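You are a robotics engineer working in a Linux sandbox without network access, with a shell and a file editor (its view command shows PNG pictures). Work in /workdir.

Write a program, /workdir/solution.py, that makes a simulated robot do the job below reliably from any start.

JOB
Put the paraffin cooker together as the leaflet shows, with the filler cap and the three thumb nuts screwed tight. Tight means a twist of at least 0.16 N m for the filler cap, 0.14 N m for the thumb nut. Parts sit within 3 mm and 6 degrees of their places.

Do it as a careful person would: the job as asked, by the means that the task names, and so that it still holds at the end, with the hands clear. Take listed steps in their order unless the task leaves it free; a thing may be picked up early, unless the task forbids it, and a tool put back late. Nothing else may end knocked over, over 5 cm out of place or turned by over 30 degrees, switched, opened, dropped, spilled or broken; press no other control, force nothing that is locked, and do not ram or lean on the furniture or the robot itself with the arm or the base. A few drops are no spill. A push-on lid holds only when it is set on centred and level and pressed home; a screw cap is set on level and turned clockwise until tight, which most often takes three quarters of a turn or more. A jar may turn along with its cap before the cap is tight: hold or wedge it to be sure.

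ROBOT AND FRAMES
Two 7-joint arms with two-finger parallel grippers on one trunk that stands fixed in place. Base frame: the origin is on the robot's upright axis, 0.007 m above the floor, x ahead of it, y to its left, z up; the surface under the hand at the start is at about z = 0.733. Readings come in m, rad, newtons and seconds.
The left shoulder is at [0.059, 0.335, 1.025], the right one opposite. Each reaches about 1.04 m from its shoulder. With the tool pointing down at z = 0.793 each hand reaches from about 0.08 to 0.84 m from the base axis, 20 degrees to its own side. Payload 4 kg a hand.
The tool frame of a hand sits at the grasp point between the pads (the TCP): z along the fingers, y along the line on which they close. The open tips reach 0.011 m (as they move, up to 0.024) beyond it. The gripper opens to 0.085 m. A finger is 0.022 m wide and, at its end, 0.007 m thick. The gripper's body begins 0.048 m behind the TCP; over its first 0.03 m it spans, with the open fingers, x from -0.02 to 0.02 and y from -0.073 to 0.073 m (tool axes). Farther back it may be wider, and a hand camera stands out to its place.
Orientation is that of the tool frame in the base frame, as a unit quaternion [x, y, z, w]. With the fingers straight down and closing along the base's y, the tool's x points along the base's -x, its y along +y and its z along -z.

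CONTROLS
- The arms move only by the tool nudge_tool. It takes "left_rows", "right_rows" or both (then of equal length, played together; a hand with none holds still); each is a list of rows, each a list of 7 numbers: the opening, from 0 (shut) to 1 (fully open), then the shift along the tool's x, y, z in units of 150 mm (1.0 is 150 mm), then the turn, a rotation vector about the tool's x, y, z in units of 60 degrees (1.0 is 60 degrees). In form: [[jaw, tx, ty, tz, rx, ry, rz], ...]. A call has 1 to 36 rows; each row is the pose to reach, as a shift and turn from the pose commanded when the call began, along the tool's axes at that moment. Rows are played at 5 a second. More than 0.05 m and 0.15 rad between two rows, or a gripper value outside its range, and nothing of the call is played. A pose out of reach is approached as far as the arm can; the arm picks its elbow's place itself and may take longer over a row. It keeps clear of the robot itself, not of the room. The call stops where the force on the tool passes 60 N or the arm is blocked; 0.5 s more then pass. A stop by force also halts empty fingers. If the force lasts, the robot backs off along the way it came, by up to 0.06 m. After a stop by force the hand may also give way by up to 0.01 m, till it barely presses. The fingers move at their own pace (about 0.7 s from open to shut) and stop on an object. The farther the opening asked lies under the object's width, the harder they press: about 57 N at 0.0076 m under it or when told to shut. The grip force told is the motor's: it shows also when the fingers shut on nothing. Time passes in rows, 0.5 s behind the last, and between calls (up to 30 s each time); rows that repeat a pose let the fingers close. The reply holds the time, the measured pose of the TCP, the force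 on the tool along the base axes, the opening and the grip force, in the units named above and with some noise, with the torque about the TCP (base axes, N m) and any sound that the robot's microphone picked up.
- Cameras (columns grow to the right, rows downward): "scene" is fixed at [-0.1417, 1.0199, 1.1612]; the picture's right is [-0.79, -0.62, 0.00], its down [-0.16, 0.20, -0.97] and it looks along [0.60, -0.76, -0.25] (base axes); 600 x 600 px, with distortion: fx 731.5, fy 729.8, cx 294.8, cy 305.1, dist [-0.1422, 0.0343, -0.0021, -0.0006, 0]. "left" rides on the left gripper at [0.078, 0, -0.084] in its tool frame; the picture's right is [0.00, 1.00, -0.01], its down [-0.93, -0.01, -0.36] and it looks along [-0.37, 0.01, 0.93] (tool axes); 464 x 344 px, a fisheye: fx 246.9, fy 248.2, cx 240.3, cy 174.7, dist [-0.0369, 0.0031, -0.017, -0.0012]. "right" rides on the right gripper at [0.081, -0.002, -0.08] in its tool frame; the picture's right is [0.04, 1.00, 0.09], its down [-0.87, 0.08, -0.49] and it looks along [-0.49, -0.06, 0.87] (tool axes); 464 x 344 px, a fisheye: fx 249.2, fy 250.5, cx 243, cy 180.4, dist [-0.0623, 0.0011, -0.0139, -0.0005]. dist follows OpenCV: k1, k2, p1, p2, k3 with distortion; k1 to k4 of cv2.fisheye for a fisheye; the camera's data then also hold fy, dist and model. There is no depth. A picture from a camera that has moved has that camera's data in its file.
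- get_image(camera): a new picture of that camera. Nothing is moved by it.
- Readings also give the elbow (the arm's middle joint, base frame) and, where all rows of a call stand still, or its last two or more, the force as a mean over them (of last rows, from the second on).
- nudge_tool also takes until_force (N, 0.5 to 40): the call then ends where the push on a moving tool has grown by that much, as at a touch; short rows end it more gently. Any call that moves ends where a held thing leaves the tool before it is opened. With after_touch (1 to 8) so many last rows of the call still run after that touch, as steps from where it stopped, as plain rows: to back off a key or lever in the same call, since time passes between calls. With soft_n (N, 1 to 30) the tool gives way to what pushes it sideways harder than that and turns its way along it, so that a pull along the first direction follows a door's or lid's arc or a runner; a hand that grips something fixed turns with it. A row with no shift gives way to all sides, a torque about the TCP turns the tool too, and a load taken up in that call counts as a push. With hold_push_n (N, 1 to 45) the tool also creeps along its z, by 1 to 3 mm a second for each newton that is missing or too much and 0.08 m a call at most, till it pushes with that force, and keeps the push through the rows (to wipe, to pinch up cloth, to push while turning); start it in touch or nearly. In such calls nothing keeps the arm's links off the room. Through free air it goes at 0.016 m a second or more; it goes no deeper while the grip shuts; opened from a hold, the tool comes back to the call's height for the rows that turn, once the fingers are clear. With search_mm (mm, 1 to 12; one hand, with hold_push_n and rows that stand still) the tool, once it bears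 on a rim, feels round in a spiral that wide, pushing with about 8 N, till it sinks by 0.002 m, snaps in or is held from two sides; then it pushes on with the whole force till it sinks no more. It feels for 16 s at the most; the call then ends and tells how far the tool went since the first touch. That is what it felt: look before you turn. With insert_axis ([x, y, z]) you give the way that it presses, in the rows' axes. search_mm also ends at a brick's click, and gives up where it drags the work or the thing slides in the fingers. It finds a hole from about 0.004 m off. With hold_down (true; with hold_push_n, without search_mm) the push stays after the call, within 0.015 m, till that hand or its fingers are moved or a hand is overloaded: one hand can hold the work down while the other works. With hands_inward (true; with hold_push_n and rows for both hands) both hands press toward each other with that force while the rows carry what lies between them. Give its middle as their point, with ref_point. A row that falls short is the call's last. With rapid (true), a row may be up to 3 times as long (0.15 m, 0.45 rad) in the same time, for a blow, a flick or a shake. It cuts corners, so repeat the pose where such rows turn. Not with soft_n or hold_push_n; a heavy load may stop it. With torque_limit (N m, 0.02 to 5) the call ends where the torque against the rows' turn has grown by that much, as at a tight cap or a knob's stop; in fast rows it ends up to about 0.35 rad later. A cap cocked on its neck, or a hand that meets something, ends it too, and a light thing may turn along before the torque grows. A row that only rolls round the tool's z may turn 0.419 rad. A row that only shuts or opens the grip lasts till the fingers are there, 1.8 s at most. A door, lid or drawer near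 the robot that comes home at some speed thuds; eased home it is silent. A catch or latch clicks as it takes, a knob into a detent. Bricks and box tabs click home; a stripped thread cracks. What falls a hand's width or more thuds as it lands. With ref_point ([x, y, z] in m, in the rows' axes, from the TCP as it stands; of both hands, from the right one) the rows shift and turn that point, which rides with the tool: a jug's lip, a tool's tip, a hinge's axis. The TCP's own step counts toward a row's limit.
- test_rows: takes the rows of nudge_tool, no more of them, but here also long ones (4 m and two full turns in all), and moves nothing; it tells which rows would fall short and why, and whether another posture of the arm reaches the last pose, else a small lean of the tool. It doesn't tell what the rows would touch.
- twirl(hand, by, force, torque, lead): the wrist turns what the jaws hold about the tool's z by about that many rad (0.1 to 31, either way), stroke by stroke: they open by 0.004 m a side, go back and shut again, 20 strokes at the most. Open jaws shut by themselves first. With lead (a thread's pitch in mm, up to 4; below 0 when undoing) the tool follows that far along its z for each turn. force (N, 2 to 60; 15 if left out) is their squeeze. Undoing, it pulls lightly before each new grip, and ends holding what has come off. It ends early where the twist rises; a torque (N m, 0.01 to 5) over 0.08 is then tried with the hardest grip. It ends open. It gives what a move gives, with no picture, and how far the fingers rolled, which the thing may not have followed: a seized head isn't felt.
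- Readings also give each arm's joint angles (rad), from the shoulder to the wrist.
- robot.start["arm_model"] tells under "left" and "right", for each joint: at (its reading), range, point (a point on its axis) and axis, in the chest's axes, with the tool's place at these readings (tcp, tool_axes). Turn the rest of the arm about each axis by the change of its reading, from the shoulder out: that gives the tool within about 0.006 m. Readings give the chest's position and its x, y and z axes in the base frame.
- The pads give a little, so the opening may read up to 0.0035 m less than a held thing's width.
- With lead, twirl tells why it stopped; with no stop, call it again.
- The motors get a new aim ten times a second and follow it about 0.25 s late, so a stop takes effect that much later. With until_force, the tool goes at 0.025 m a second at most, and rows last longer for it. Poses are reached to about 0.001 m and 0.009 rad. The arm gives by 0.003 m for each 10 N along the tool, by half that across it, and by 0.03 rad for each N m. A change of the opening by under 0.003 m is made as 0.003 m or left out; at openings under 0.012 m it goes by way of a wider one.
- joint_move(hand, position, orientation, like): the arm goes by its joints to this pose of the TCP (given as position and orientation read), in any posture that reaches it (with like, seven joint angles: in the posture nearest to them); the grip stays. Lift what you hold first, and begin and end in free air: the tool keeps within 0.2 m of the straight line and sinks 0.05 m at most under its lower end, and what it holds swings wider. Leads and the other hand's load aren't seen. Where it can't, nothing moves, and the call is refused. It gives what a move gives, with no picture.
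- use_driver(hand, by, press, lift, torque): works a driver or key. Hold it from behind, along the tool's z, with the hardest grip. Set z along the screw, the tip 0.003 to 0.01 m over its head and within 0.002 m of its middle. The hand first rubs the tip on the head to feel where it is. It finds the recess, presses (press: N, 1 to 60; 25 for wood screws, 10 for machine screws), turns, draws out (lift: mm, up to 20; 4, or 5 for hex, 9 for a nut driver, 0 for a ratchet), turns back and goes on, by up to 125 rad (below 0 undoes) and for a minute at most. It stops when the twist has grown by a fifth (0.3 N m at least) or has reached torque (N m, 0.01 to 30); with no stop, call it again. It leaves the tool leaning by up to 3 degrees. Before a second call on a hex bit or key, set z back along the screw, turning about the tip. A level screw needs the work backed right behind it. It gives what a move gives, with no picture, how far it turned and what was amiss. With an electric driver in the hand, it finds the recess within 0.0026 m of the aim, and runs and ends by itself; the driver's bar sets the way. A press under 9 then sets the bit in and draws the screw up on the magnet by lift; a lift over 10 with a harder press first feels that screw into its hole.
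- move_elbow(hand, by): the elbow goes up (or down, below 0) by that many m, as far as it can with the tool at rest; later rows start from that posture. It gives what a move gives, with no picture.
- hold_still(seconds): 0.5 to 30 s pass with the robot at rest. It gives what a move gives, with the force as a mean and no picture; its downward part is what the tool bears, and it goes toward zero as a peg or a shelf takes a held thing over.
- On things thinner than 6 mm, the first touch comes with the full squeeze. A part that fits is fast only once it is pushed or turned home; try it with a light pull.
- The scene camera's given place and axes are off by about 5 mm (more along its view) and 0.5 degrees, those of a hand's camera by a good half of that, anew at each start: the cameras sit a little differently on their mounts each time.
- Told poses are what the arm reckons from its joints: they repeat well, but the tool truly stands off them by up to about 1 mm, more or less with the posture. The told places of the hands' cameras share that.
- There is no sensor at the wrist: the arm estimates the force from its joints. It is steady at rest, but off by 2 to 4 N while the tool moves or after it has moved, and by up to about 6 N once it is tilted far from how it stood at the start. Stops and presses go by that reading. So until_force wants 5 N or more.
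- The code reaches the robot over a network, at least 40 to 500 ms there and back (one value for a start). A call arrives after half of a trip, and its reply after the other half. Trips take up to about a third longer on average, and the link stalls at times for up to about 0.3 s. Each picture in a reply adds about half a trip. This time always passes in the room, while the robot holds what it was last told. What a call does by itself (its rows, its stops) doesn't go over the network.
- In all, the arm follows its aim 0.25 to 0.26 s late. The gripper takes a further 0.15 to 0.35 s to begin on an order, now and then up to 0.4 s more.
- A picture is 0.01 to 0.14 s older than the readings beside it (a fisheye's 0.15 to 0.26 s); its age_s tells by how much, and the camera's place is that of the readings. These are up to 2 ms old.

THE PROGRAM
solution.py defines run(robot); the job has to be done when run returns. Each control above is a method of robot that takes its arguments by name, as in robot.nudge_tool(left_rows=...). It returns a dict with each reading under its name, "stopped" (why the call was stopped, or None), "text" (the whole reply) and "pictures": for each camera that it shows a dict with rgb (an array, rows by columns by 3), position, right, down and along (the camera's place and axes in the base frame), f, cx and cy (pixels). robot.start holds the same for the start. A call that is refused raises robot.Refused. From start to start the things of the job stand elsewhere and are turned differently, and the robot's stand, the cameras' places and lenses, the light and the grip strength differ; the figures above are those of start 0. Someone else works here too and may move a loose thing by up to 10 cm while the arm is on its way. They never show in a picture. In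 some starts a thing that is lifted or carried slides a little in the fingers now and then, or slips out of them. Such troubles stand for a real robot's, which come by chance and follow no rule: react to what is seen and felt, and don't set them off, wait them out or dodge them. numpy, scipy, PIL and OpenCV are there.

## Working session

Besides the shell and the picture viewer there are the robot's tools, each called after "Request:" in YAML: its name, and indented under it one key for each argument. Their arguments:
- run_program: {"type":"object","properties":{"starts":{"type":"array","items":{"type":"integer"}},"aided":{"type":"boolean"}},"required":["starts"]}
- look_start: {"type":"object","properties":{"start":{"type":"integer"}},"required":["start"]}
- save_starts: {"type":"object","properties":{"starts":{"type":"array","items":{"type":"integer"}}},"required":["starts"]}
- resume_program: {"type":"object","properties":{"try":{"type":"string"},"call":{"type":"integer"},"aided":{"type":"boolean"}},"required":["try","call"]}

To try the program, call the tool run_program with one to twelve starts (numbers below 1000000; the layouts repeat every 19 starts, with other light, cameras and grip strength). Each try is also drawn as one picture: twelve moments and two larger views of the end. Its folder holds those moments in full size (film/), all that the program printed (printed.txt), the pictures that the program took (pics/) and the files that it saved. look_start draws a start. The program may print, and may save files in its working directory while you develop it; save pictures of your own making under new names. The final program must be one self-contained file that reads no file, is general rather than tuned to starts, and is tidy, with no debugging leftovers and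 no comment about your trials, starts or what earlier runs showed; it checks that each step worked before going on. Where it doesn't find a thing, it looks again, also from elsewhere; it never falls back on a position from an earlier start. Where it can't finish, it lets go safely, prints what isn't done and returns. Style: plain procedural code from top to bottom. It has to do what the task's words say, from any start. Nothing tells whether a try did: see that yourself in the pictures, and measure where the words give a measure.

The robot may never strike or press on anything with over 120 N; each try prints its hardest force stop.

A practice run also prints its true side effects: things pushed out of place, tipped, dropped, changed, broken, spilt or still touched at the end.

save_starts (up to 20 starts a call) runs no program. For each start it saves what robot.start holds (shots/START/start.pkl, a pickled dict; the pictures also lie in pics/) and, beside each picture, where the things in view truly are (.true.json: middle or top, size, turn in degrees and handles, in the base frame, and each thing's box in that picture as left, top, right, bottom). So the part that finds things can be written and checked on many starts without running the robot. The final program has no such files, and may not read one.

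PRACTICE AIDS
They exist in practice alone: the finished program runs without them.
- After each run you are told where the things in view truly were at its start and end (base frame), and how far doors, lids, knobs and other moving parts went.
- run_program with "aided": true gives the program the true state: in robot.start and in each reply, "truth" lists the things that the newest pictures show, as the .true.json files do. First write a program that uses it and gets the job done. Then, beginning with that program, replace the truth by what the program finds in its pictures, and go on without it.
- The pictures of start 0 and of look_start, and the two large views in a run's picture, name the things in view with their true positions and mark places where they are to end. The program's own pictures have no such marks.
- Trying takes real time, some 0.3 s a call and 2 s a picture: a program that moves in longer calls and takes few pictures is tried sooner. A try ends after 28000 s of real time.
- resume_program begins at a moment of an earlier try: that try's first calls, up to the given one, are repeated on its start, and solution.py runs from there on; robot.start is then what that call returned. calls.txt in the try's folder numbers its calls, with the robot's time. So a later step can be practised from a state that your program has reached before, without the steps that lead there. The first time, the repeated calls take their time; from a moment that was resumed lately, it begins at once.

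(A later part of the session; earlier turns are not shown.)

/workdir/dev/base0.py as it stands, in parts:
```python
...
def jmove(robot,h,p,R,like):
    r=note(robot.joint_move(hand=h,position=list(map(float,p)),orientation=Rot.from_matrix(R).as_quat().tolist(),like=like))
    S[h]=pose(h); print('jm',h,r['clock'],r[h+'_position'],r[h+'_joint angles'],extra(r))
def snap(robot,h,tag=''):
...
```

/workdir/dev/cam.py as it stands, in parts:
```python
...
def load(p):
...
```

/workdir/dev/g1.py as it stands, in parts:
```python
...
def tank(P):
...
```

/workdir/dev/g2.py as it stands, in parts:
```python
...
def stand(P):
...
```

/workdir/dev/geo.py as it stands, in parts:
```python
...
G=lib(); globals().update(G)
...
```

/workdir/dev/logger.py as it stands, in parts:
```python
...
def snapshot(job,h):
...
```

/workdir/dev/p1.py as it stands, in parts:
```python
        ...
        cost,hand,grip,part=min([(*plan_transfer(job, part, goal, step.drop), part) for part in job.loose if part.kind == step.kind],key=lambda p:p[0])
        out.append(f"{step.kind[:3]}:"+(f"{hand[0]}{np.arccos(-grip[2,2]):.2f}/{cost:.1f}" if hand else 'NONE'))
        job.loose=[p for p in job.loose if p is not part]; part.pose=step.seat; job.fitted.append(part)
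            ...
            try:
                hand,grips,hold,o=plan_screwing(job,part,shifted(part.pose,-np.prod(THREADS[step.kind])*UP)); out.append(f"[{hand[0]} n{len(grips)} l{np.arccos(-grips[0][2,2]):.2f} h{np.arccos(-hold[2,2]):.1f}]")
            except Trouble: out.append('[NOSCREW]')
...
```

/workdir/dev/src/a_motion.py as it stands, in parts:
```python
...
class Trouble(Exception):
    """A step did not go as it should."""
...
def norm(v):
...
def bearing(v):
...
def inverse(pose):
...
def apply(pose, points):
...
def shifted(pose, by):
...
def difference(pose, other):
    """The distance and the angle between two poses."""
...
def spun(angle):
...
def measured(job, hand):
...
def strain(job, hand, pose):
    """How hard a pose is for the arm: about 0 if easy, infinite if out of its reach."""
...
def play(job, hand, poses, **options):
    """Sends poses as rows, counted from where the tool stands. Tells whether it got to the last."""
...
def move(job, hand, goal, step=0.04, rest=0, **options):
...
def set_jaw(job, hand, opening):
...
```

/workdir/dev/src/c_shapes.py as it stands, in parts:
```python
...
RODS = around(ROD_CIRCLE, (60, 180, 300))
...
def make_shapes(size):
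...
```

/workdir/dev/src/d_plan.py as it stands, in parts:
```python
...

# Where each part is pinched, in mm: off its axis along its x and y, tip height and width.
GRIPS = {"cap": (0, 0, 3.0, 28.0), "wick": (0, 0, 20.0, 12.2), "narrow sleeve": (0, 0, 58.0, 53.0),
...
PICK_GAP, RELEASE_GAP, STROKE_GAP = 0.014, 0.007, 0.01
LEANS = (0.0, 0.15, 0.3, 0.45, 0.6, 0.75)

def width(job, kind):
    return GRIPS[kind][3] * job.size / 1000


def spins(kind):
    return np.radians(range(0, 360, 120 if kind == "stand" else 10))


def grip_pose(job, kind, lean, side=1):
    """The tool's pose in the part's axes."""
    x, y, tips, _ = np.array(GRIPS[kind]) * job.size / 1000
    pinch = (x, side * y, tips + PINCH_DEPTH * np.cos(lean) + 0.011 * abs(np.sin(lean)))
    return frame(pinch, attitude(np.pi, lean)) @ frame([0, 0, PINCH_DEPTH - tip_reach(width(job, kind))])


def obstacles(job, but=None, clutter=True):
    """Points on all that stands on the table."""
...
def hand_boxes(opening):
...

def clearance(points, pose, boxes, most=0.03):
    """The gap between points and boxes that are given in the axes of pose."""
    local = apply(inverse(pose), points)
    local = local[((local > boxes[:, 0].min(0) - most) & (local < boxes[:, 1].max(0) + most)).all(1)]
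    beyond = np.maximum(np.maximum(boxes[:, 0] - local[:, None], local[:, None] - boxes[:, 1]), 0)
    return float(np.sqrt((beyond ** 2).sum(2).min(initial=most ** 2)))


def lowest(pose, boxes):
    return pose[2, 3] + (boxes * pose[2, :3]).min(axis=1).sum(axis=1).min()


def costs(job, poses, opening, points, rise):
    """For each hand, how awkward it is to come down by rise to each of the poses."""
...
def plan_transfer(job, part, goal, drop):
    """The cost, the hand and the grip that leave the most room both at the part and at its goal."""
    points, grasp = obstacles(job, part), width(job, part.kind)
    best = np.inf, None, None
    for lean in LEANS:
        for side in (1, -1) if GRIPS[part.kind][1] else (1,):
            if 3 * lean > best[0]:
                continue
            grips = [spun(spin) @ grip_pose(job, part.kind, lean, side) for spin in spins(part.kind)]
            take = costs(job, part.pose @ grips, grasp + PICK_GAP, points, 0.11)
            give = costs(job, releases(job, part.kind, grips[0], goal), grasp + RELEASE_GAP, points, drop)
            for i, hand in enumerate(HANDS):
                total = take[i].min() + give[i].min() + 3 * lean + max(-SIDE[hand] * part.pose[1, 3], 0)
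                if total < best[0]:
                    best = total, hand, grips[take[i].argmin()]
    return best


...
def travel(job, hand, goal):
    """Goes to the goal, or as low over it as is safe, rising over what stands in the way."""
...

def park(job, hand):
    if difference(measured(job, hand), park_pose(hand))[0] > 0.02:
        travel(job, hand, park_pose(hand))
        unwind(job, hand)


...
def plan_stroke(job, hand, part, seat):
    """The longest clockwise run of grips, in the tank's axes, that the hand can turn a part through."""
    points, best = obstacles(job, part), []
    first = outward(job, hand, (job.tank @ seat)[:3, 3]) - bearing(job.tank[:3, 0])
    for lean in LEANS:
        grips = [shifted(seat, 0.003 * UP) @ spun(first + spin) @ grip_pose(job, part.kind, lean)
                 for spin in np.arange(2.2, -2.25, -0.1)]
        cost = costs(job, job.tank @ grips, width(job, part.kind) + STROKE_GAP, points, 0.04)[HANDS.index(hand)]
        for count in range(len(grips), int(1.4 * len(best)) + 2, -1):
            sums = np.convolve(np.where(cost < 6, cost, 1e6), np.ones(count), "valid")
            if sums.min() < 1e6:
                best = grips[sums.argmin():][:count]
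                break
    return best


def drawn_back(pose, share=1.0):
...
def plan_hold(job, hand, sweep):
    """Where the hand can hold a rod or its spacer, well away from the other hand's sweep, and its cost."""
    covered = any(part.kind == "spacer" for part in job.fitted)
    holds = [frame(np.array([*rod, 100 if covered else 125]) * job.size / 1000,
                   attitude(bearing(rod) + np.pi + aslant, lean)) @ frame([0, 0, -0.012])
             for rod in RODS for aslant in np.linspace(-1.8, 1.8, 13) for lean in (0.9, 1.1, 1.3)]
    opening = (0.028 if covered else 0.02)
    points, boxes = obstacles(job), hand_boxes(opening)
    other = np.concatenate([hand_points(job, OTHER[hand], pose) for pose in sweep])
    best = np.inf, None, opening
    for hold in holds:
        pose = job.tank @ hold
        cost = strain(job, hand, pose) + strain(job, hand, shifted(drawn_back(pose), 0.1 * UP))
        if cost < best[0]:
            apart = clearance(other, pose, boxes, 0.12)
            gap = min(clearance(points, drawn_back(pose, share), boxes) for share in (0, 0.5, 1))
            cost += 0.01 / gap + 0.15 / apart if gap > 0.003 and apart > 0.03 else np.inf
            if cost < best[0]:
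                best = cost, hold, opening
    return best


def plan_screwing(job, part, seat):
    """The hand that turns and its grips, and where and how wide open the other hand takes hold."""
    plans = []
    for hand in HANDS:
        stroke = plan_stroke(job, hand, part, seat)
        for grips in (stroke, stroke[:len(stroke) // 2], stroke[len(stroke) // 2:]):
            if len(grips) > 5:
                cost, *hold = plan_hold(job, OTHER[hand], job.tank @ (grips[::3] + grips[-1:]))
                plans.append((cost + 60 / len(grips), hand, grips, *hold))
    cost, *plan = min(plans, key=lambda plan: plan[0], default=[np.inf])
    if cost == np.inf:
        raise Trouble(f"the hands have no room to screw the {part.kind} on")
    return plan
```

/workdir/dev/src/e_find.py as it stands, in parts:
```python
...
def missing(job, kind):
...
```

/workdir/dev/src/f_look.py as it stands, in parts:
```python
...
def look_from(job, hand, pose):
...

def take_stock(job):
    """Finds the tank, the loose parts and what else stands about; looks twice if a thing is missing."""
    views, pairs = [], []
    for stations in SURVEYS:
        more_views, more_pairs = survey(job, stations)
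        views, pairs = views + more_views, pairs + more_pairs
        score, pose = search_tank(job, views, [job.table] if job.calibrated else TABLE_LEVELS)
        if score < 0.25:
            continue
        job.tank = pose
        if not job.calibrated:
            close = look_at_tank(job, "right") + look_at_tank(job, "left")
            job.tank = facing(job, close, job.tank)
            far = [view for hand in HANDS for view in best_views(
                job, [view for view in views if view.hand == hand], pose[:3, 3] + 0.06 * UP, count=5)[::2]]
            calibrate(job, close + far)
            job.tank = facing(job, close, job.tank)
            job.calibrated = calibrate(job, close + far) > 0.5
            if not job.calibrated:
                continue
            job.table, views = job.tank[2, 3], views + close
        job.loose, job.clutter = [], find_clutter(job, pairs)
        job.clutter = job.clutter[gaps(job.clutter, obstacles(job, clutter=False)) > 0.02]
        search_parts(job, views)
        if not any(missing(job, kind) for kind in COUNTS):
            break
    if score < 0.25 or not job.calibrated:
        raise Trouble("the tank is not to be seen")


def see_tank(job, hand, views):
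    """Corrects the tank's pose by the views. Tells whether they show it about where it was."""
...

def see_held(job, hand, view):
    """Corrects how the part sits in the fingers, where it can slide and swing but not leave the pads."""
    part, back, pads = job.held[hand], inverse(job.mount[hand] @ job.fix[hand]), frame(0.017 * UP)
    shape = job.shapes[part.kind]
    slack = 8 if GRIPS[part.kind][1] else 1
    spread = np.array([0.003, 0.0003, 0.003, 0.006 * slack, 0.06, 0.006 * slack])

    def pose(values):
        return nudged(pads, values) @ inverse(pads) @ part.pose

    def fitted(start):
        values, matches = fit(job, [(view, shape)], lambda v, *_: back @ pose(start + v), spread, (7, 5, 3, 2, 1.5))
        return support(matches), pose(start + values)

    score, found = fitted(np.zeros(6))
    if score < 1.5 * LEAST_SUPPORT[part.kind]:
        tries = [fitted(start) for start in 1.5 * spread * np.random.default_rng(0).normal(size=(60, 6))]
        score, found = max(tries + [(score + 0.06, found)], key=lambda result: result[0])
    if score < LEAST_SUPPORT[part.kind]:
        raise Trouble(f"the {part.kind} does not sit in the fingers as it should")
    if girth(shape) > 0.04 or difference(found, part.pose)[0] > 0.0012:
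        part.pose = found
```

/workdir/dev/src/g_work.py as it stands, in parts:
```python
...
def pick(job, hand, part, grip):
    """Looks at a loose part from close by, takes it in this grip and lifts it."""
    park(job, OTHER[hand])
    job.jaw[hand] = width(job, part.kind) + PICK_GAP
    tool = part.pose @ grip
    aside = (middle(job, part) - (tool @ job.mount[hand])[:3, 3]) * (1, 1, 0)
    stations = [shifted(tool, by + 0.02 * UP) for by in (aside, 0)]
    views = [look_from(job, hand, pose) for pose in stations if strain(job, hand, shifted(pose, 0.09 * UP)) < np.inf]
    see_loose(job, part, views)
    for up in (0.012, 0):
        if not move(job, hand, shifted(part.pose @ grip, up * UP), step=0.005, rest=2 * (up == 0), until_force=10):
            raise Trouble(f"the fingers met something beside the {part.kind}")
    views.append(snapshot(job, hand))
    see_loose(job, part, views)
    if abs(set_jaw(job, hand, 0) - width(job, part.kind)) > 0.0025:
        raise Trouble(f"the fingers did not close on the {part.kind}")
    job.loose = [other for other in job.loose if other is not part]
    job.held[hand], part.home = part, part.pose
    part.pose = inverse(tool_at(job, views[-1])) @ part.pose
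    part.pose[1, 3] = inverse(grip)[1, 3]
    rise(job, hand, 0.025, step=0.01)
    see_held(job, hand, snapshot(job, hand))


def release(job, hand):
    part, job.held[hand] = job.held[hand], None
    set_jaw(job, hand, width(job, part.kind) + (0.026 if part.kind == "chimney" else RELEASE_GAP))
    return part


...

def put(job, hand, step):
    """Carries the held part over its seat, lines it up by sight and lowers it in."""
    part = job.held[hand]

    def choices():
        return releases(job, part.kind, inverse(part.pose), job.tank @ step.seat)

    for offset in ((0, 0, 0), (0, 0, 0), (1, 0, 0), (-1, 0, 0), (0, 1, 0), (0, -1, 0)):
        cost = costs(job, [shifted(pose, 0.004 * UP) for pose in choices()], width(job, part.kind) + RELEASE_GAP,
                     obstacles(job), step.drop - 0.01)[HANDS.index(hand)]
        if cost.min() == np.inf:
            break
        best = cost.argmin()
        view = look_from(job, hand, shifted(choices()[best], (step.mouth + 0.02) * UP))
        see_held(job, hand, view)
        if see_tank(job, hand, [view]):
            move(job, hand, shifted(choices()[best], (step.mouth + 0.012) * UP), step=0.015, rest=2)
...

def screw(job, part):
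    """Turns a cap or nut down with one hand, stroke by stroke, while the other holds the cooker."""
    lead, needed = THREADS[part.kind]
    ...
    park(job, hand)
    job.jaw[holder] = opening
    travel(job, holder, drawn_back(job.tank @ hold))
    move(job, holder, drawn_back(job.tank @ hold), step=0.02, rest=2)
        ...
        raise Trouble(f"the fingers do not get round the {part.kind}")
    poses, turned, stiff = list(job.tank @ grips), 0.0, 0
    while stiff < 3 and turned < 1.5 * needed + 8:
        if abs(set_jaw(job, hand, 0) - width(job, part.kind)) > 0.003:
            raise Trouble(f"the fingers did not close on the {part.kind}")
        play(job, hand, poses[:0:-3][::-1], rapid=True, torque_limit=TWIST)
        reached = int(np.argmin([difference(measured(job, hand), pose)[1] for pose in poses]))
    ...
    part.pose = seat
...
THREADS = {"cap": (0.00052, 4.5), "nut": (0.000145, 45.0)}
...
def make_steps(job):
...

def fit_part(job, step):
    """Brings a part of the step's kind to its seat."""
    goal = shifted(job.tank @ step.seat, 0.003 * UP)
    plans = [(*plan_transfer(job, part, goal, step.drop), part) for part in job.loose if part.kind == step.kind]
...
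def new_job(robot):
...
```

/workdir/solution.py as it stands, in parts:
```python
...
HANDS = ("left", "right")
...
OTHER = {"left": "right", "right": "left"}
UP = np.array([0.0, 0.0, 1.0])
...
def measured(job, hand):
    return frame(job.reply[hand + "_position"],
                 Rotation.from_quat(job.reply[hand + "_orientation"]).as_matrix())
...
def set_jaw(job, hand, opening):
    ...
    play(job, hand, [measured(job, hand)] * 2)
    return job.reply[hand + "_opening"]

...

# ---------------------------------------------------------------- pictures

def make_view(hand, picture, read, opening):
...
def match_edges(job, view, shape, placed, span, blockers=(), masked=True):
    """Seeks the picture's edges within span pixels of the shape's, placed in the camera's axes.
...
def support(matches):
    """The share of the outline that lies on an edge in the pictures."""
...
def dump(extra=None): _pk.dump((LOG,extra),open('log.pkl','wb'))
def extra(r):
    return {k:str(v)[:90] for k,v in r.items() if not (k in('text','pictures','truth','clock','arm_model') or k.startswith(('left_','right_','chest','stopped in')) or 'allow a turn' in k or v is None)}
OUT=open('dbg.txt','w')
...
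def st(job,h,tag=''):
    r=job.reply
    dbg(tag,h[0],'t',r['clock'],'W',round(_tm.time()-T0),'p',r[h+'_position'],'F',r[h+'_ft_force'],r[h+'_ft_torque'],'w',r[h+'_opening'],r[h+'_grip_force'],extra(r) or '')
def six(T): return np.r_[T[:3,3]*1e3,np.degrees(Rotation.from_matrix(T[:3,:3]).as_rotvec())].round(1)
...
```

```bash
cd /workdir/dev; python - <<'E'
s=open('src/d_plan.py').read()
old=s[s.index('# Where each part'):s.index('LEANS =')]
new='''# Where each part is pinched, in mm: off its axis along x and y, the tips' height, its width there,
# and how much wider the fingers open to let it go.
GRIPS = {"cap": (0, 0, 3.0, 28.0, 7), "wick": (0, 0, 20.0, 12.2, 7), "narrow sleeve": (0, 0, 58.0, 53.0, 7),
         "wide sleeve": (0, 47.3, 65.0, 3.0, 4.5), "chimney": (0, 59.5, 69.0, 3.0, 22),
         "spreader": (0, 0, 14.5, 13.8, 7), "spacer": (0, 0, 68.0, 14.2, 7),
         "stand": (54.0, 0, 11.0, 5.3, 7), "nut": (0, 0, 3.5, 22.6, 7)}
PINCH_DEPTH, PICK_GAP, STROKE_GAP = 0.007, 0.014, 0.01
'''
s=s.replace(old,new).replace("x, y, tips, _ = np.array(GRIPS[kind])","x, y, tips = np.array(GRIPS[kind][:3])").replace('''def spins(kind):''','''def release_width(job, kind):
    return width(job, kind) + GRIPS[kind][4] / 1000


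def spins(kind):''').replace("grasp + RELEASE_GAP","release_width(job, part.kind)").replace("- bearing(job.tank[:3, 0])\n","- bearing(-job.tank[:3, 0])\n")
open('src/d_plan.py','w').write(s)
s=open('src/g_work.py').read()
s=s.replace('width(job, part.kind) + (0.026 if part.kind == "chimney" else RELEASE_GAP)','release_width(job, part.kind)').replace("width(job, part.kind) + RELEASE_GAP","release_width(job, part.kind)")
open('src/g_work.py','w').write(s)
E
sed -i 's/np.arccos(-grip\[2,2\])/np.arccos(-grip[2,2]*.99999999)/; s/np.arccos(-grips\[0\]\[2,2\])/np.arccos(-grips[0][2,2]*.9999999)/' p1.py
cat > p2.py <<'E'
from d2 import *
st=pickle.load(open('/workdir/shots/0/start.pkl','rb')); s=24
job=new_job(NS(start=st)); job.tank,job.size,job.fix=pickle.load(open(f'cal{s}.pkl','rb')); job.shapes=make_shapes(job.size); job.table=job.tank[2,3]
job.loose,job.clutter=pickle.load(open(f'parts{s}.pkl','rb'))
part=max([p for p in job.loose if p.kind=='wick'],key=lambda p:p.pose[0,3]); print(part.pose[:3,3],[apply(job.tank,[x/1e3,y/1e3,0]) for x,y in RODS])
B=hand_boxes(0.026)
for lean in LEANS+(0.9,):
    o=[]
    for yaw in range(-100,101,10):
        T=part.pose@spun(np.radians(yaw+180))@grip_pose(job,'wick',lean)
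        r=''.join(h[0] if strain(job,h,T)+strain(job,h,shifted(T,0.11*UP))<np.inf else '' for h in HANDS)
        if r: o.append(f"{yaw}{r}:{clearance(obstacles(job,part,False),T,B)*1e3:.0f}/{clearance(job.clutter,T,B)*1e3:.0f}")
    print(lean,*o)
E
python p2.py;export OMP_NUM_THREADS=1; (python p1.py 19 21 22 23 24 25 > /tmp/o1 2>&1 & python p1.py 26 27 28 34 36 37 > /tmp/o2 2>&1; wait); cat /tmp/o1 /tmp/o2 | sed -E 's/ (wic|nar|spr|spa|sta|nut|cap):[lr][^ ]*//g'
```

```text
[0.8175 0.0363 0.7462] [array([0.621 , 0.0031, 0.745 ]), array([0.7552, 0.0688, 0.745 ]), array([0.6312, 0.1522, 0.745 ])]
0.0
0.15
0.3
0.45 -50l:0/30 -40l:0/30 -30l:0/30 -20l:0/30 -10l:0/30 0l:0/30
0.6 -60l:0/30 -50l:0/30 -40l:0/30 -30l:0/30 -20l:0/30 -10lr:0/30 0lr:0/30 10lr:0/30 20lr:0/30 30r:0/30 40r:0/30 50r:0/30 60r:0/30
0.75 -70l:0/29 -60l:0/30 -50l:0/30 -40l:0/30 -20r:0/30 -10r:0/30 0lr:0/30 10lr:0/30 20l:0/30 30l:0/30 50r:0/30 60r:0/30 70r:0/30
0.9 -70l:0/25 -60l:0/30 -50l:0/30 -40l:0/30 -20r:0/30 -10r:0/30 0lr:0/30 10lr:0/30 20l:0/30 30l:0/30 50r:0/30 60r:0/30 70r:0/30
19 [0.64 0.05] 13 [r n26 l0.15 h0.9] wid:r0.60/8.1 chi:r0.30/2.7 [l n17 l0.30 h1.3] [l n45 l h1.3] [r n45 l h1.3]
21 [ 0.57 -0.02] 14 [l n32 l0.15 h1.3] wid:r/4.0 chi:r0.30/2.7 [r n45 l h1.3] [r n45 l h1.3] [r n45 l h1.3]
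22 [ 0.68 -0.06] 10 [l n32 l0.15 h1.3] wid:r0.45/6.3 chi:r0.30/2.7 [r n45 l h1.3] [r n15 l0.30 h1.3] [l n25 l0.15 h1.3]
23 [0.71 0.06] 10 [NOSCREW] wid:r0.45/5.0 chi:r0.45/3.4 [r n27 l0.15 h1.3] [l n13 l0.45 h1.3] [l n45 l h1.3]
24 [0.67 0.07] 11 [l n32 l0.15 h1.3] wic:NONE wid:r0.45/6.3 chi:r0.60/3.7 [r n45 l h1.3] [l n15 l0.30 h1.3] [l n45 l h1.3]
25 [ 0.66 -0.07] 11 [r n9 l0.15 h1.3] wid:r0.15/3.5 chi:r0.30/2.7 [r n15 l0.30 h1.3] [l n45 l h1.3] [r n45 l h1.3]
26 [ 0.71 -0.04] 11 [NOSCREW] wid:r0.30/6.4 chi:r0.30/3.0 [r n45 l h1.3] [r n15 l0.45 h1.3] [l n19 l0.15 h1.3]
27 [ 0.62 -0.16] 12 [r n35 l0.15 h1.3] wid:r/3.1 chi:r/2.4 [r n45 l h1.3] [r n29 l0.15 h1.3] [l n45 l h1.3]
28 [ 0.47 -0.02] 14 [r n31 l0.15 h0.9] wid:r/3.0 chi:r/2.2 [r n45 l h1.3] [r n45 l h1.3] [r n45 l h1.3]
34 [ 0.61 -0.02] 13 [l n34 l0.15 h1.3] wid:r/4.2 chi:r0.15/2.4 [r n45 l h1.3] [r n23 l0.30 h1.3] [l n45 l h1.3]
36 [0.57 0.07] 14 [r n26 l0.15 h0.9] wid:r0.15/3.5 chi:r0.30/2.6 [l n45 l h1.3] [l n45 l h1.3] [r n45 l h1.3]
37 [0.46 0.17] 13 [l n17 l h0.9] wid:r0.30/6.4 chi:l0.15/2.5 [l n45 l h1.3] [r n45 l h1.3] [l n45 l h1.3]
```

```bash
cd /workdir/dev; python - <<'E'
s=open('src/d_plan.py').read()
old=s[s.index('def clearance'):s.index('def lowest')]
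new='''def clearance(points, pose, boxes, most=0.03):
    """The gap between points and boxes that are given in the axes of pose; square boxes count as round."""
    low, high = boxes[:, 0], boxes[:, 1]
    local = apply(inverse(pose), points)
    local = local[((local > low.min(axis=0) - most) & (local < high.max(axis=0) + most)).all(axis=1)]
    beyond = np.maximum(np.maximum(low - local[:, None], local[:, None] - high), 0)
    square = (boxes[..., 0] == boxes[..., 1]).all(axis=1)
    beyond[:, square, 0] = np.maximum(np.hypot(local[:, :1], local[:, 1:2]) - high[square, 0], 0)
    beyond[:, square, 1] = 0
    return float(np.sqrt((beyond ** 2).sum(axis=2).min(initial=most ** 2)))


'''
s=s.replace(old,new).replace("100 if covered else 125","100 if covered else 150").replace("for lean in (0.9, 1.1, 1.3)]","for lean in (0.55, 0.8, 1.05, 1.3)]")
open('src/d_plan.py','w').write(s)
E
cat > p2.py <<'E'
from d2 import *
st=pickle.load(open('/workdir/shots/0/start.pkl','rb'))
def J(s):
    job=new_job(NS(start=st)); job.tank,job.size,job.fix=pickle.load(open(f'cal{s}.pkl','rb')); job.shapes=make_shapes(job.size); job.table=job.tank[2,3]
    job.loose,job.clutter=pickle.load(open(f'parts{s}.pkl','rb')); return job
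job=J(24)
part=max([p for p in job.loose if p.kind=='wick'],key=lambda p:p.pose[0,3]); print(part.pose[:3,3],apply(job.tank,[.085,0,0]))
B=hand_boxes(0.026); tank=apply(job.tank,job.shapes['tank'].skin)
for lean in np.arange(0.3,0.8,0.075):
    o=[]
    for yaw in range(-100,101,10):
        T=part.pose@spun(np.radians(yaw+180))@grip_pose(job,'wick',lean)
        r=''.join(h[0] if norm(apply(T,-0.31*UP)+0.08*UP-job.shoulder[h])<0.728 else '' for h in HANDS)
        if r and clearance(tank,T,B)>0: o.append(f"{yaw}{r}:{clearance(tank,T,B)*1e3:.0f}/{clearance(obstacles(job,part),T,B)*1e3:.0f}")
    print(round(lean,2),*o)
print(st['arm_model']['left'])
E
python p2.py; python p1.py 23 26 25| sed -E 's/ (wic|nar|spr|spa|sta|nut|cap):[lr][^ ]*//g'
```

```text
[0.8175 0.0363 0.7462] [0.5843 0.0805 0.745 ]
0.3
0.38
0.45 50r:1/1
0.52 50r:1/1 60r:3/0
0.6 60r:2/0
0.68 60r:2/0 70r:3/0
0.75 70r:1/0
{'at': [-0.25569, 0.32533, -0.52063, 1.62543, 0.17087, 1.23482, 2.84349], 'range': [[-3.05433, 3.05433], [-2.19911, 2.19911], [-3.05433, 3.05433], [0.03491, 2.53073], [-3.05433, 3.05433], [-2.04204, 2.04204], [-3.05433, 3.05433]], 'point': [[0.06, 0.33, -0.1284], [0.0586, 0.3352, 0.0], [0.1221, 0.3584, 0.1993], [0.1856, 0.3693, 0.3997], [0.3723, 0.3054, 0.3322], [0.4679, 0.2758, 0.2974], [0.4681, 0.2759, 0.13]], 'axis': [[0.0, 0.0, -1.0], [-0.2529, 0.9675, 0.0], [0.3092, 0.0808, 0.9476], [0.2366, 0.9585, -0.159], [0.9028, -0.2773, -0.3286], [0.2942, 0.9558, 0.0016], [0.0015, 0.0012, -1.0]], 'slides': [False, False, False, False, False, False, False], 'tcp': [0.4683, 0.276, -0.0121], 'tool_axes': [[-1.0, 0.0005, -0.0015], [0.0005, 1.0, 0.0012], [0.0015, 0.0012, -1.0]]}
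23 [0.71 0.06] 13 [NOSCREW] wid:r0.45/5.0 chi:r0.45/3.4 [r n27 l0.15 h1.3] [l n13 l0.45 h1.3] [l n45 l h1.3]
26 [ 0.71 -0.04] 12 [NOSCREW] wid:r0.30/6.4 chi:r0.30/3.0 [r n45 l h1.3] [r n15 l0.45 h1.3] [l n19 l0.15 h1.3]
25 [ 0.66 -0.07] 12 [r n9 l0.15 h1.3] wid:r0.15/3.5 chi:r0.30/2.7 [r n15 l0.30 h1.3] [l n45 l h1.3] [r n45 l h1.3]
```

```bash
cd /workdir/dev; python - <<'E'
s=open('src/d_plan.py').read()
old=s[s.index('def plan_screwing'):]
new='''def plan_screwing(job, part, seat):
    """The cost, the hand that turns and its grips, and where and how wide open the other takes hold."""
    plans = [NO_PLAN]
    for hand in HANDS:
        stroke = plan_stroke(job, hand, part, seat)
        for grips in (stroke, stroke[:len(stroke) // 2], stroke[len(stroke) // 2:]):
            if len(grips) > 5 and 100 / len(grips) < cheapest(plans)[0]:
                cost, *hold = plan_hold(job, OTHER[hand], job.tank @ (grips[::3] + grips[-1:]))
                plans.append((cost / 2 + 100 / len(grips), hand, grips, *hold))
    return cheapest(plans)


def plan_turning(job, angle):
    """The cost, the hand, the grip (in the tank's axes) and its width for turning the tank where it stands.

    The handles are two neighbouring wick tubes, then the filler cap, and in the end a fin of the stand.
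    """
    fitted = {part.kind: part for part in job.fitted}
    kind = "stand" if "stand" in fitted else "cap" if "narrow sleeve" in fitted else "tubes"
    base = shifted(fitted[kind].pose, 0.003 * UP) if kind in fitted else np.eye(4)
    points, plans = obstacles(job, fitted.get(kind)), [NO_PLAN]
    for lean in LEANS[:5] if kind != "cap" or angle < 0 else ():
        grips = [base @ spun(spin) @ grip_pose(job, kind, lean) for spin in spins(kind)]
        cost = costs(job, job.tank @ grips, width(job, kind) + STROKE_GAP, points, 0.05)
        for i, j in np.argwhere(cost < np.inf):
            arc = [strain(job, HANDS[i], shifted(job.tank @ spun(part * angle) @ grips[j], 0.05 * UP))
                   for part in (0.25, 0.5, 0.75, 1)]
            plans.append((cost[i, j] + max(arc) + 3 * lean, HANDS[i], grips[j], width(job, kind)))
    return cheapest(plans)
'''
s=s.replace(old,new).replace('''"nut": (0, 0, 3.5, 22.6, 7)}''','''"nut": (0, 0, 3.5, 22.6, 7), "tubes": (32.4, 0, 70.5, 51.2, 7)}''')
s=s.replace('''120 if kind == "stand" else 10))''','''{"stand": 120, "tubes": 60}.get(kind, 10)))''')
s=s.replace('''

def width(job''','''NO_PLAN = (np.inf,)


def cheapest(plans):
    return min([NO_PLAN, *plans], key=lambda plan: plan[0])


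def width(job''').replace('''    best = np.inf, None, None
    for lean in LEANS:
        for side''','''    best = NO_PLAN
    for lean in LEANS:
        for side''').replace("best = total, hand, grips[take[i].argmin()]","best = total, hand, part, grips[take[i].argmin()]").replace("The cost, the hand and the grip that leave","The cost, hand, part and grip that leave")
open('src/d_plan.py','w').write(s)

s=open('src/g_work.py').read()
old=s[s.index('def screw(job'):s.index('    park(job, hand)\n    job.jaw[holder]')]
new='''def close_on(job, hand, grasp, name):
    if abs(set_jaw(job, hand, 0) - grasp) > 0.003:
        raise Trouble(f"the fingers did not close on the {name}")


def reach_cooker(job, hand, grip, away):
    """Brings the open hand to a grip that is given in the tank's axes, by sight, from this far away."""
    travel(job, hand, shifted(job.tank @ grip, away))
    for share, step in ((1, 0.015), (0, 0.005)):
        if not see_tank(job, hand, [snapshot(job, hand)]):
            raise Trouble("the tank is no longer where it was")
        if not move(job, hand, shifted(job.tank @ grip, share * away), step, rest=2, until_force=12):
            raise Trouble("the fingers met something on the cooker")


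def turn_tank(job, angle):
    _, hand, grip, grasp = plan_turning(job, angle)
    park(job, OTHER[hand])
    job.jaw[hand] = grasp + STROKE_GAP
    reach_cooker(job, hand, grip, 0.04 * UP)
    close_on(job, hand, grasp, "cooker")
    grip = inverse(job.tank) @ measured(job, hand)
    play(job, hand, [job.tank @ spun(part) @ grip for part in np.linspace(0, angle, int(abs(angle) / 0.07))])
    job.tank = job.tank @ spun(bearing((inverse(job.tank) @ measured(job, hand) @ inverse(grip))[:3, 0]))
    set_jaw(job, hand, grasp + STROKE_GAP)
    if not see_tank(job, hand, [look_from(job, hand, measured(job, hand))]):
        raise Trouble("the tank did not turn as it should")


def arranged(job, planner):
    """The planner's plan, after turning the tank if that makes the work much easier."""
    plan, tank = planner(), job.tank
    best = plan[0], 0
    for angle in np.radians((30, -30, 60, -60, 90, -90, 120, -120)):
        cost = 3 + abs(angle) / 2
        if cost + 3 < best[0] and plan_turning(job, angle)[0] < np.inf:
            job.tank = tank @ spun(angle)
            best = min(best, (cost + planner()[0], angle), key=lambda option: option[0])
            job.tank = tank
    if best[1]:
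        turn_tank(job, best[1])
        plan = planner()
    return plan


def screw(job, part):
    """Turns a cap or nut down with one hand, stroke by stroke, while the other holds the cooker."""
    lead, needed = THREADS[part.kind]
    seat = shifted(part.pose, -job.size * lead * needed * UP)
    cost, *plan = arranged(job, lambda: plan_screwing(job, part, seat))
    if cost == np.inf:
        raise Trouble(f"the hands have no room to screw the {part.kind} on")
    hand, grips, hold, opening = plan
    holder, wide = OTHER[hand], width(job, part.kind) + STROKE_GAP
'''
s=s.replace(old,new)
old=s[s.index('    travel(job, holder, drawn_back'):s.index('    poses, turned, stiff')]
new='''    reach_cooker(job, holder, hold, (drawn_back(job.tank @ hold) - job.tank @ hold)[:3, 3])
    close_on(job, holder, opening - PICK_GAP, "cooker")
    job.jaw[hand] = wide
    reach_cooker(job, hand, grips[0], 0.025 * UP)
'''
s=s.replace(old,new)
s=s.replace('''        if abs(set_jaw(job, hand, 0) - width(job, part.kind)) > 0.003:
            raise Trouble(f"the fingers did not close on the {part.kind}")
''','''        close_on(job, hand, width(job, part.kind), part.kind)
''').replace('''    if abs(set_jaw(job, hand, 0) - width(job, part.kind)) > 0.0025:
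        raise Trouble(f"the fingers did not close on the {part.kind}")
''','''    close_on(job, hand, width(job, part.kind), part.kind)
''')
old=s[s.index('    goal = shifted(job.tank @ step.seat, 0.003 * UP)'):s.index('    put(job, hand, step)\n    check')]
new='''    parts = [part for part in job.loose if part.kind == step.kind]
    if not parts:
        raise Trouble(f"no {step.kind} is to be seen")
    cost, *plan = arranged(job, lambda: cheapest(
        plan_transfer(job, part, shifted(job.tank @ step.seat, 0.003 * UP), step.drop) for part in parts))
    if cost == np.inf:
        raise Trouble(f"no hand gets at the {step.kind}")
    hand, part, grip = plan
    pick(job, hand, part, grip)
'''
s=s.replace(old,new)
open('src/g_work.py','w').write(s)
E
cat > p1.py <<'E'
from d2 import *
st=pickle.load(open('/workdir/shots/0/start.pkl','rb'))
def tt(job,a): out.append(f'TURN{np.degrees(a):.0f}'); job.tank=job.tank@spun(a)
G['turn_tank']=tt
ln=lambda g: np.arccos(-g[2,2]*.99999999)
for s in map(int,sys.argv[1:]):
    job=new_job(NS(start=st)); job.tank,job.size,job.fix=pickle.load(open(f'cal{s}.pkl','rb')); job.shapes=make_shapes(job.size); job.table=job.tank[2,3]
    job.loose,job.clutter=pickle.load(open(f'parts{s}.pkl','rb')); t0=time.time(); out=[]
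    for step in make_steps(job):
        parts=[part for part in job.loose if part.kind == step.kind]
        cost,*plan=arranged(job,lambda:cheapest(plan_transfer(job, part, shifted(job.tank @ step.seat, 0.003 * UP), step.drop) for part in parts))
        hand,part,grip=plan or (None,parts[0],None)
        out.append(f"{step.kind[:3]}:"+(f"{hand[0]}{ln(grip):.2f}/{cost:.1f}" if hand else 'NONE'))
        job.loose=[p for p in job.loose if p is not part]; part.pose=step.seat; job.fitted.append(part)
        if step.kind in THREADS:
            cost,*plan=arranged(job,lambda:plan_screwing(job,part,shifted(part.pose,-np.prod(THREADS[step.kind])*UP)))
            if plan: hand,grips,hold,o=plan; out.append(f"[{hand[0]} n{len(grips)} l{ln(grips[0]):.2f} h{ln(hold):.1f} {cost:.1f}]")
            else: out.append('[NOSCREW]')
    print(s,job.tank[:2,3].round(2),round(time.time()-t0),' '.join(out).replace('0.00',''),flush=True)
E
export OMP_NUM_THREADS=1; (python p1.py 19 21 22 23 24 25 > /tmp/o1 2>&1 & python p1.py 26 27 28 34 36 37 > /tmp/o2 2>&1; wait); cat /tmp/o1 /tmp/o2 | sed -E 's/ (wic|nar|spr|spa|sta|nut|cap):[lr][^ ]*\/[0-3]\.[0-9]//g'
```

```text
19 [0.64 0.05] 21 [r n26 l0.15 h0.8 5.8] wid:r0.60/8.1 chi:r0.30/2.7 [l n17 l0.30 h1.3 7.6] [l n45 l h1.3 3.9] [r n45 l h1.3 4.0]
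21 [ 0.57 -0.02] 14 [l n32 l0.15 h1.1 5.4] wid:r/4.0 chi:r0.30/2.7 [r n45 l h1.3 4.0] [r n45 l h1.3 3.8] [r n45 l h1.3 3.8]
22 [ 0.68 -0.06] 18 TURN-30 [l n32 l0.15 h1.1 5.4] wid:r0.45/6.3 chi:r0.30/2.7 [r n45 l h1.3 4.3] [r n25 l0.45 h1.3 5.7] [l n19 l0.30 h1.3 7.0]
23 [0.71 0.06] 23 TURN-60 [l n33 l0.15 h1.1 5.1] wid:r0.45/5.1 chi:r0.45/3.3 spa:l0.45/4.2 [r n25 l0.15 h1.3 6.7] [r n17 l0.45 h1.3 7.6] [l n21 l0.30 h1.3 6.3]
24 [0.67 0.07] 19 TURN60 [r n31 l0.15 h1.1 5.4] wic:l0.45/5.6 wid:r0.45/6.3 chi:r0.60/3.7 [r n19 l0.30 h1.3 6.8] [l n25 l0.15 h1.3 5.5] [l n45 l h1.3 4.9]
25 [ 0.66 -0.07] 22 TURN-120 [r n34 l0.15 h1.1 5.0] wid:r0.15/3.5 chi:r0.30/2.7 [r n45 l h1.3 3.7] TURN60 [l n45 l h1.3 3.8] [r n45 l h1.3 3.8]
26 [ 0.71 -0.04] 23 TURN-30 [l n31 l0.15 h1.3 5.6] wid:r0.30/6.4 chi:r0.30/3.1 spa:r0.45/4.1 [r n45 l h1.3 4.4] TURN-60 [r n45 l h1.3 3.9] [l n15 l0.60 h1.3 8.3]
27 [ 0.62 -0.16] 18 TURN30 [r n35 l0.15 h1.3 5.0] wid:r/3.1 chi:r0.15/2.4 [r n45 l h1.3 3.7] [r n29 l0.15 h1.3 4.9] [l n45 l h1.3 4.1]
28 [ 0.47 -0.02] 14 [r n31 l0.15 h0.8 5.1] wid:r/3.0 chi:r/2.2 [r n45 l h1.3 3.8] [r n45 l h1.3 3.8] [r n45 l h1.3 4.0]
34 [ 0.61 -0.02] 22 TURN60 [r n33 l0.15 h0.8 5.1] wic:r/10.6 wid:r/4.2 chi:r0.15/2.4 [r n45 l h1.3 3.9] [l n45 l h1.3 3.9] [l n45 l h1.3 4.4]
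36 [0.57 0.07] 13 [r n26 l0.15 h0.8 5.7] wid:r0.15/3.5 chi:r0.30/2.6 [l n45 l h1.3 4.0] [l n45 l h1.3 3.8] [r n45 l h1.3 3.9]
37 [0.46 0.17] 15 [l n17 l h1.3 7.5] wid:r0.30/6.4 chi:l0.15/2.5 [l n45 l h1.3 3.9] [r n45 l h1.3 4.2] [l n45 l h1.3 3.8]
```

```bash
cd /workdir/dev; cp logger.py logger_old.py; cat > logger.py <<'E'


# ---- dev logging
import pickle as _pk, time as _tm, sys as _sys, traceback as _tb
np.set_printoptions(precision=4,suppress=True,linewidth=200)
T0=_tm.time(); LOG=[]; CALLS=[0]; STATES={}; JOB=[]; TRUTH=[]
OUT=open('dbg.txt','w')
def dbg(*a): print(*a,file=OUT,flush=True)
def six(T): return np.r_[T[:3,3]*1e3,np.degrees(Rotation.from_matrix(T[:3,:3]).as_rotvec())].round(1)
def dif(A,B): return ' '.join('%.1f'%x for x in np.r_[(A-B)[:3,3]*1e3,np.degrees(Rotation.from_matrix(A[:3,:3]@B[:3,:3].T).as_rotvec())]).replace('-0.0','0').replace(' 0.0',' 0').join('[]')
def stack():
    f=_sys._getframe(2); n=[]
    while f:
        if f.f_globals is globals() and f.f_code.co_name[0] not in '_<': n.append(f.f_code.co_name)
        f=f.f_back
    return n
def state(job,full=False): return _pk.dumps({k:v for k,v in vars(job).items() if k not in('robot','reply','shapes') and (full or k!='clutter')})
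class _Robot:
    def __init__(s,r): s.r=r; s.start=r.start; s.Refused=r.Refused
    def __getattr__(s,n):
        def _f(**k):
            try: r=getattr(s.r,n)(**k)
            except s.Refused as e: dbg('REFUSED',n,e,stack()); raise
            CALLS[0]+=1
            if r.get('truth') and (not TRUTH or TRUTH[-1][2]!=r['truth']): TRUTH.append((CALLS[0],len(LOG),r['truth']))
            return r
        return _f
def snapshot(job,h):
    rep=job.robot.get_image(camera=h); pic=rep['pictures'][h]
    q=dict(pic); q.pop('rgb'); q['png']=cv2.imencode('.png',pic['rgb'])[1]
    q.update(tag='/'.join(stack()[:3]),hand=h,tools={k:measured(job,k) for k in HANDS},openings={k:job.reply[k+'_opening'] for k in HANDS},clock=job.reply['clock'],state=state(job),call=CALLS[0])
    LOG.append(q)
    v=make_view(h,pic,measured(job,h),job.reply[h+'_opening']); v.n=len(LOG)-1
    return v
def extra(r):
    return {k:str(v).replace('stopped in ','')[:100] for k,v in r.items() if not (k in('text','pictures','truth','clock','arm_model') or k.startswith(('left_','right_','chest','stopped in')) or 'allow a turn' in k or v is None)}
def st(job,h,tag='',*more):
    r=job.reply
    dbg(f"   #{CALLS[0]} {tag} {h[0]} t{r['clock']:.0f} W{_tm.time()-T0:.0f} p",r[h+'_position'],'F',r[h+'_ft_force'],'Tz',r[h+'_ft_torque'][2],'w',r[h+'_opening'],*more,extra(r) or '')
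def _wrap(name):
    def _deco(f):
        g=globals()[name]; globals()[name]=lambda *a,**k: f(g,*a,**k)
    return _deco
@_wrap('play')
def _p(g,job,hand,poses,**k):
    ok=None
    try: ok=g(job,hand,poses,**k); return ok
    finally:
        s=stack()
        if not ok or 'survey' not in s: st(job,hand,'/'.join([n for n in s if n!='move'][:2]),'e',((measured(job,hand)-poses[-1])[:3,3]*1e3).round(1),'' if ok else 'SHORT')
        if ok is False and not job.reply['stopped']: dbg(job.reply['text'][-300:],job.reply[hand+'_joint angles'],dif(measured(job,hand),poses[-1]))
@_wrap('locate')
def _l(g,job,views,shape,guess,*a):
    pose,m=g(job,views,shape,guess,*a); s=stack()
    if s[0].startswith(('see_','check')): dbg('  ',s[0],shape.name,[v.n for v in views],dif(pose,guess),'%.2f'%support(m),[round(support([k]),2) for k in m],[len(k.points) if k else 0 for k in m])
    return pose,m
@_wrap('see_held')
def _h(g,job,hand,view,*a):
    part=job.held[hand]; before=part.pose.copy(); t=_tm.time()
    try: return g(job,hand,view,*a)
    finally:
        back=inverse(job.mount[hand]@job.fix[hand]); big=difference(part.pose,before)
        dbg('   see_held',part.kind,view.n,dif(part.pose,before),*['%.2f'%support([match_edges(job,view,job.shapes[part.kind],back@p,2.0)]) for p in (before,part.pose)],'%.1fs'%(_tm.time()-t),'SLID' if big[0]>0.002 else '')
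@_wrap('take_stock')
def _t(g,job):
    dbg('== take_stock',CALLS[0],len(LOG)); old=list(job.loose); tank=job.tank
    g(job); dbg('   tank',six(job.tank),dif(job.tank,tank),'size %.3f'%job.size,[six(f) for f in job.fix.values()],'MISSING' if any(missing(job,k) for k in COUNTS) else '',[k for k in COUNTS if missing(job,k)])
    for p in job.loose:
        if not any(q.kind==p.kind and difference(p.pose,q.pose)[0]<0.005 for q in old): dbg('     ',p.kind,six(p.pose),'%.2f'%p.score)
def _noted(name):
    @_wrap(name)
    def _f(g,job,*a):
        if name in('fit_part','screw','let_go'): STATES[CALLS[0]]=state(job,True)
        dbg('==',name,CALLS[0],len(LOG),*[getattr(x,'kind',None) or (x if isinstance(x,(str,float)) else 'lean %.2f'%np.arccos(-x[2,2]*.9999999) if isinstance(x,np.ndarray) and x.shape==(4,4) else '') for x in a])
        try: return g(job,*a)
        except Trouble as e: dbg('TROUBLE in',name,e); raise
for _n in ('fit_part','pick','put','screw','turn_tank','let_go'): _noted(_n)
@_wrap('new_job')
def _j(g,robot): JOB.append(g(robot)); return JOB[0]
def _guard(g,robot):
    try: g(_Robot(robot))
    except BaseException: dbg(_tb.format_exc()); raise
    finally:
        STATES[CALLS[0]]=state(JOB[0],True); dbg('END',_tm.time()-T0); _pk.dump((LOG,dict(states=STATES,truth=TRUTH)),open('log.pkl','wb'))
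E
cat > t_nonut.py <<'E'
@_wrap('screw')
def _s(g,job,part):
    if part.kind=='cap': g(job,part)
_wrap('run')(_guard)
E
echo "_wrap('run')(_guard)" > t_full.py
cat src/*.py logger.py t_nonut.py > ../solution.py; cd /tmp && python -c "
import runpy; runpy.run_path('/workdir/solution.py')"; python -m pyflakes /workdir/solution.py 2>&1 | head; df -h /workdir | tail -1; du -sh /workdir/runs
```

```text
python3.13: No module named pyflakes
/dev/vda        252G  2.1G   80G   3% /
613M	/workdir/runs
```

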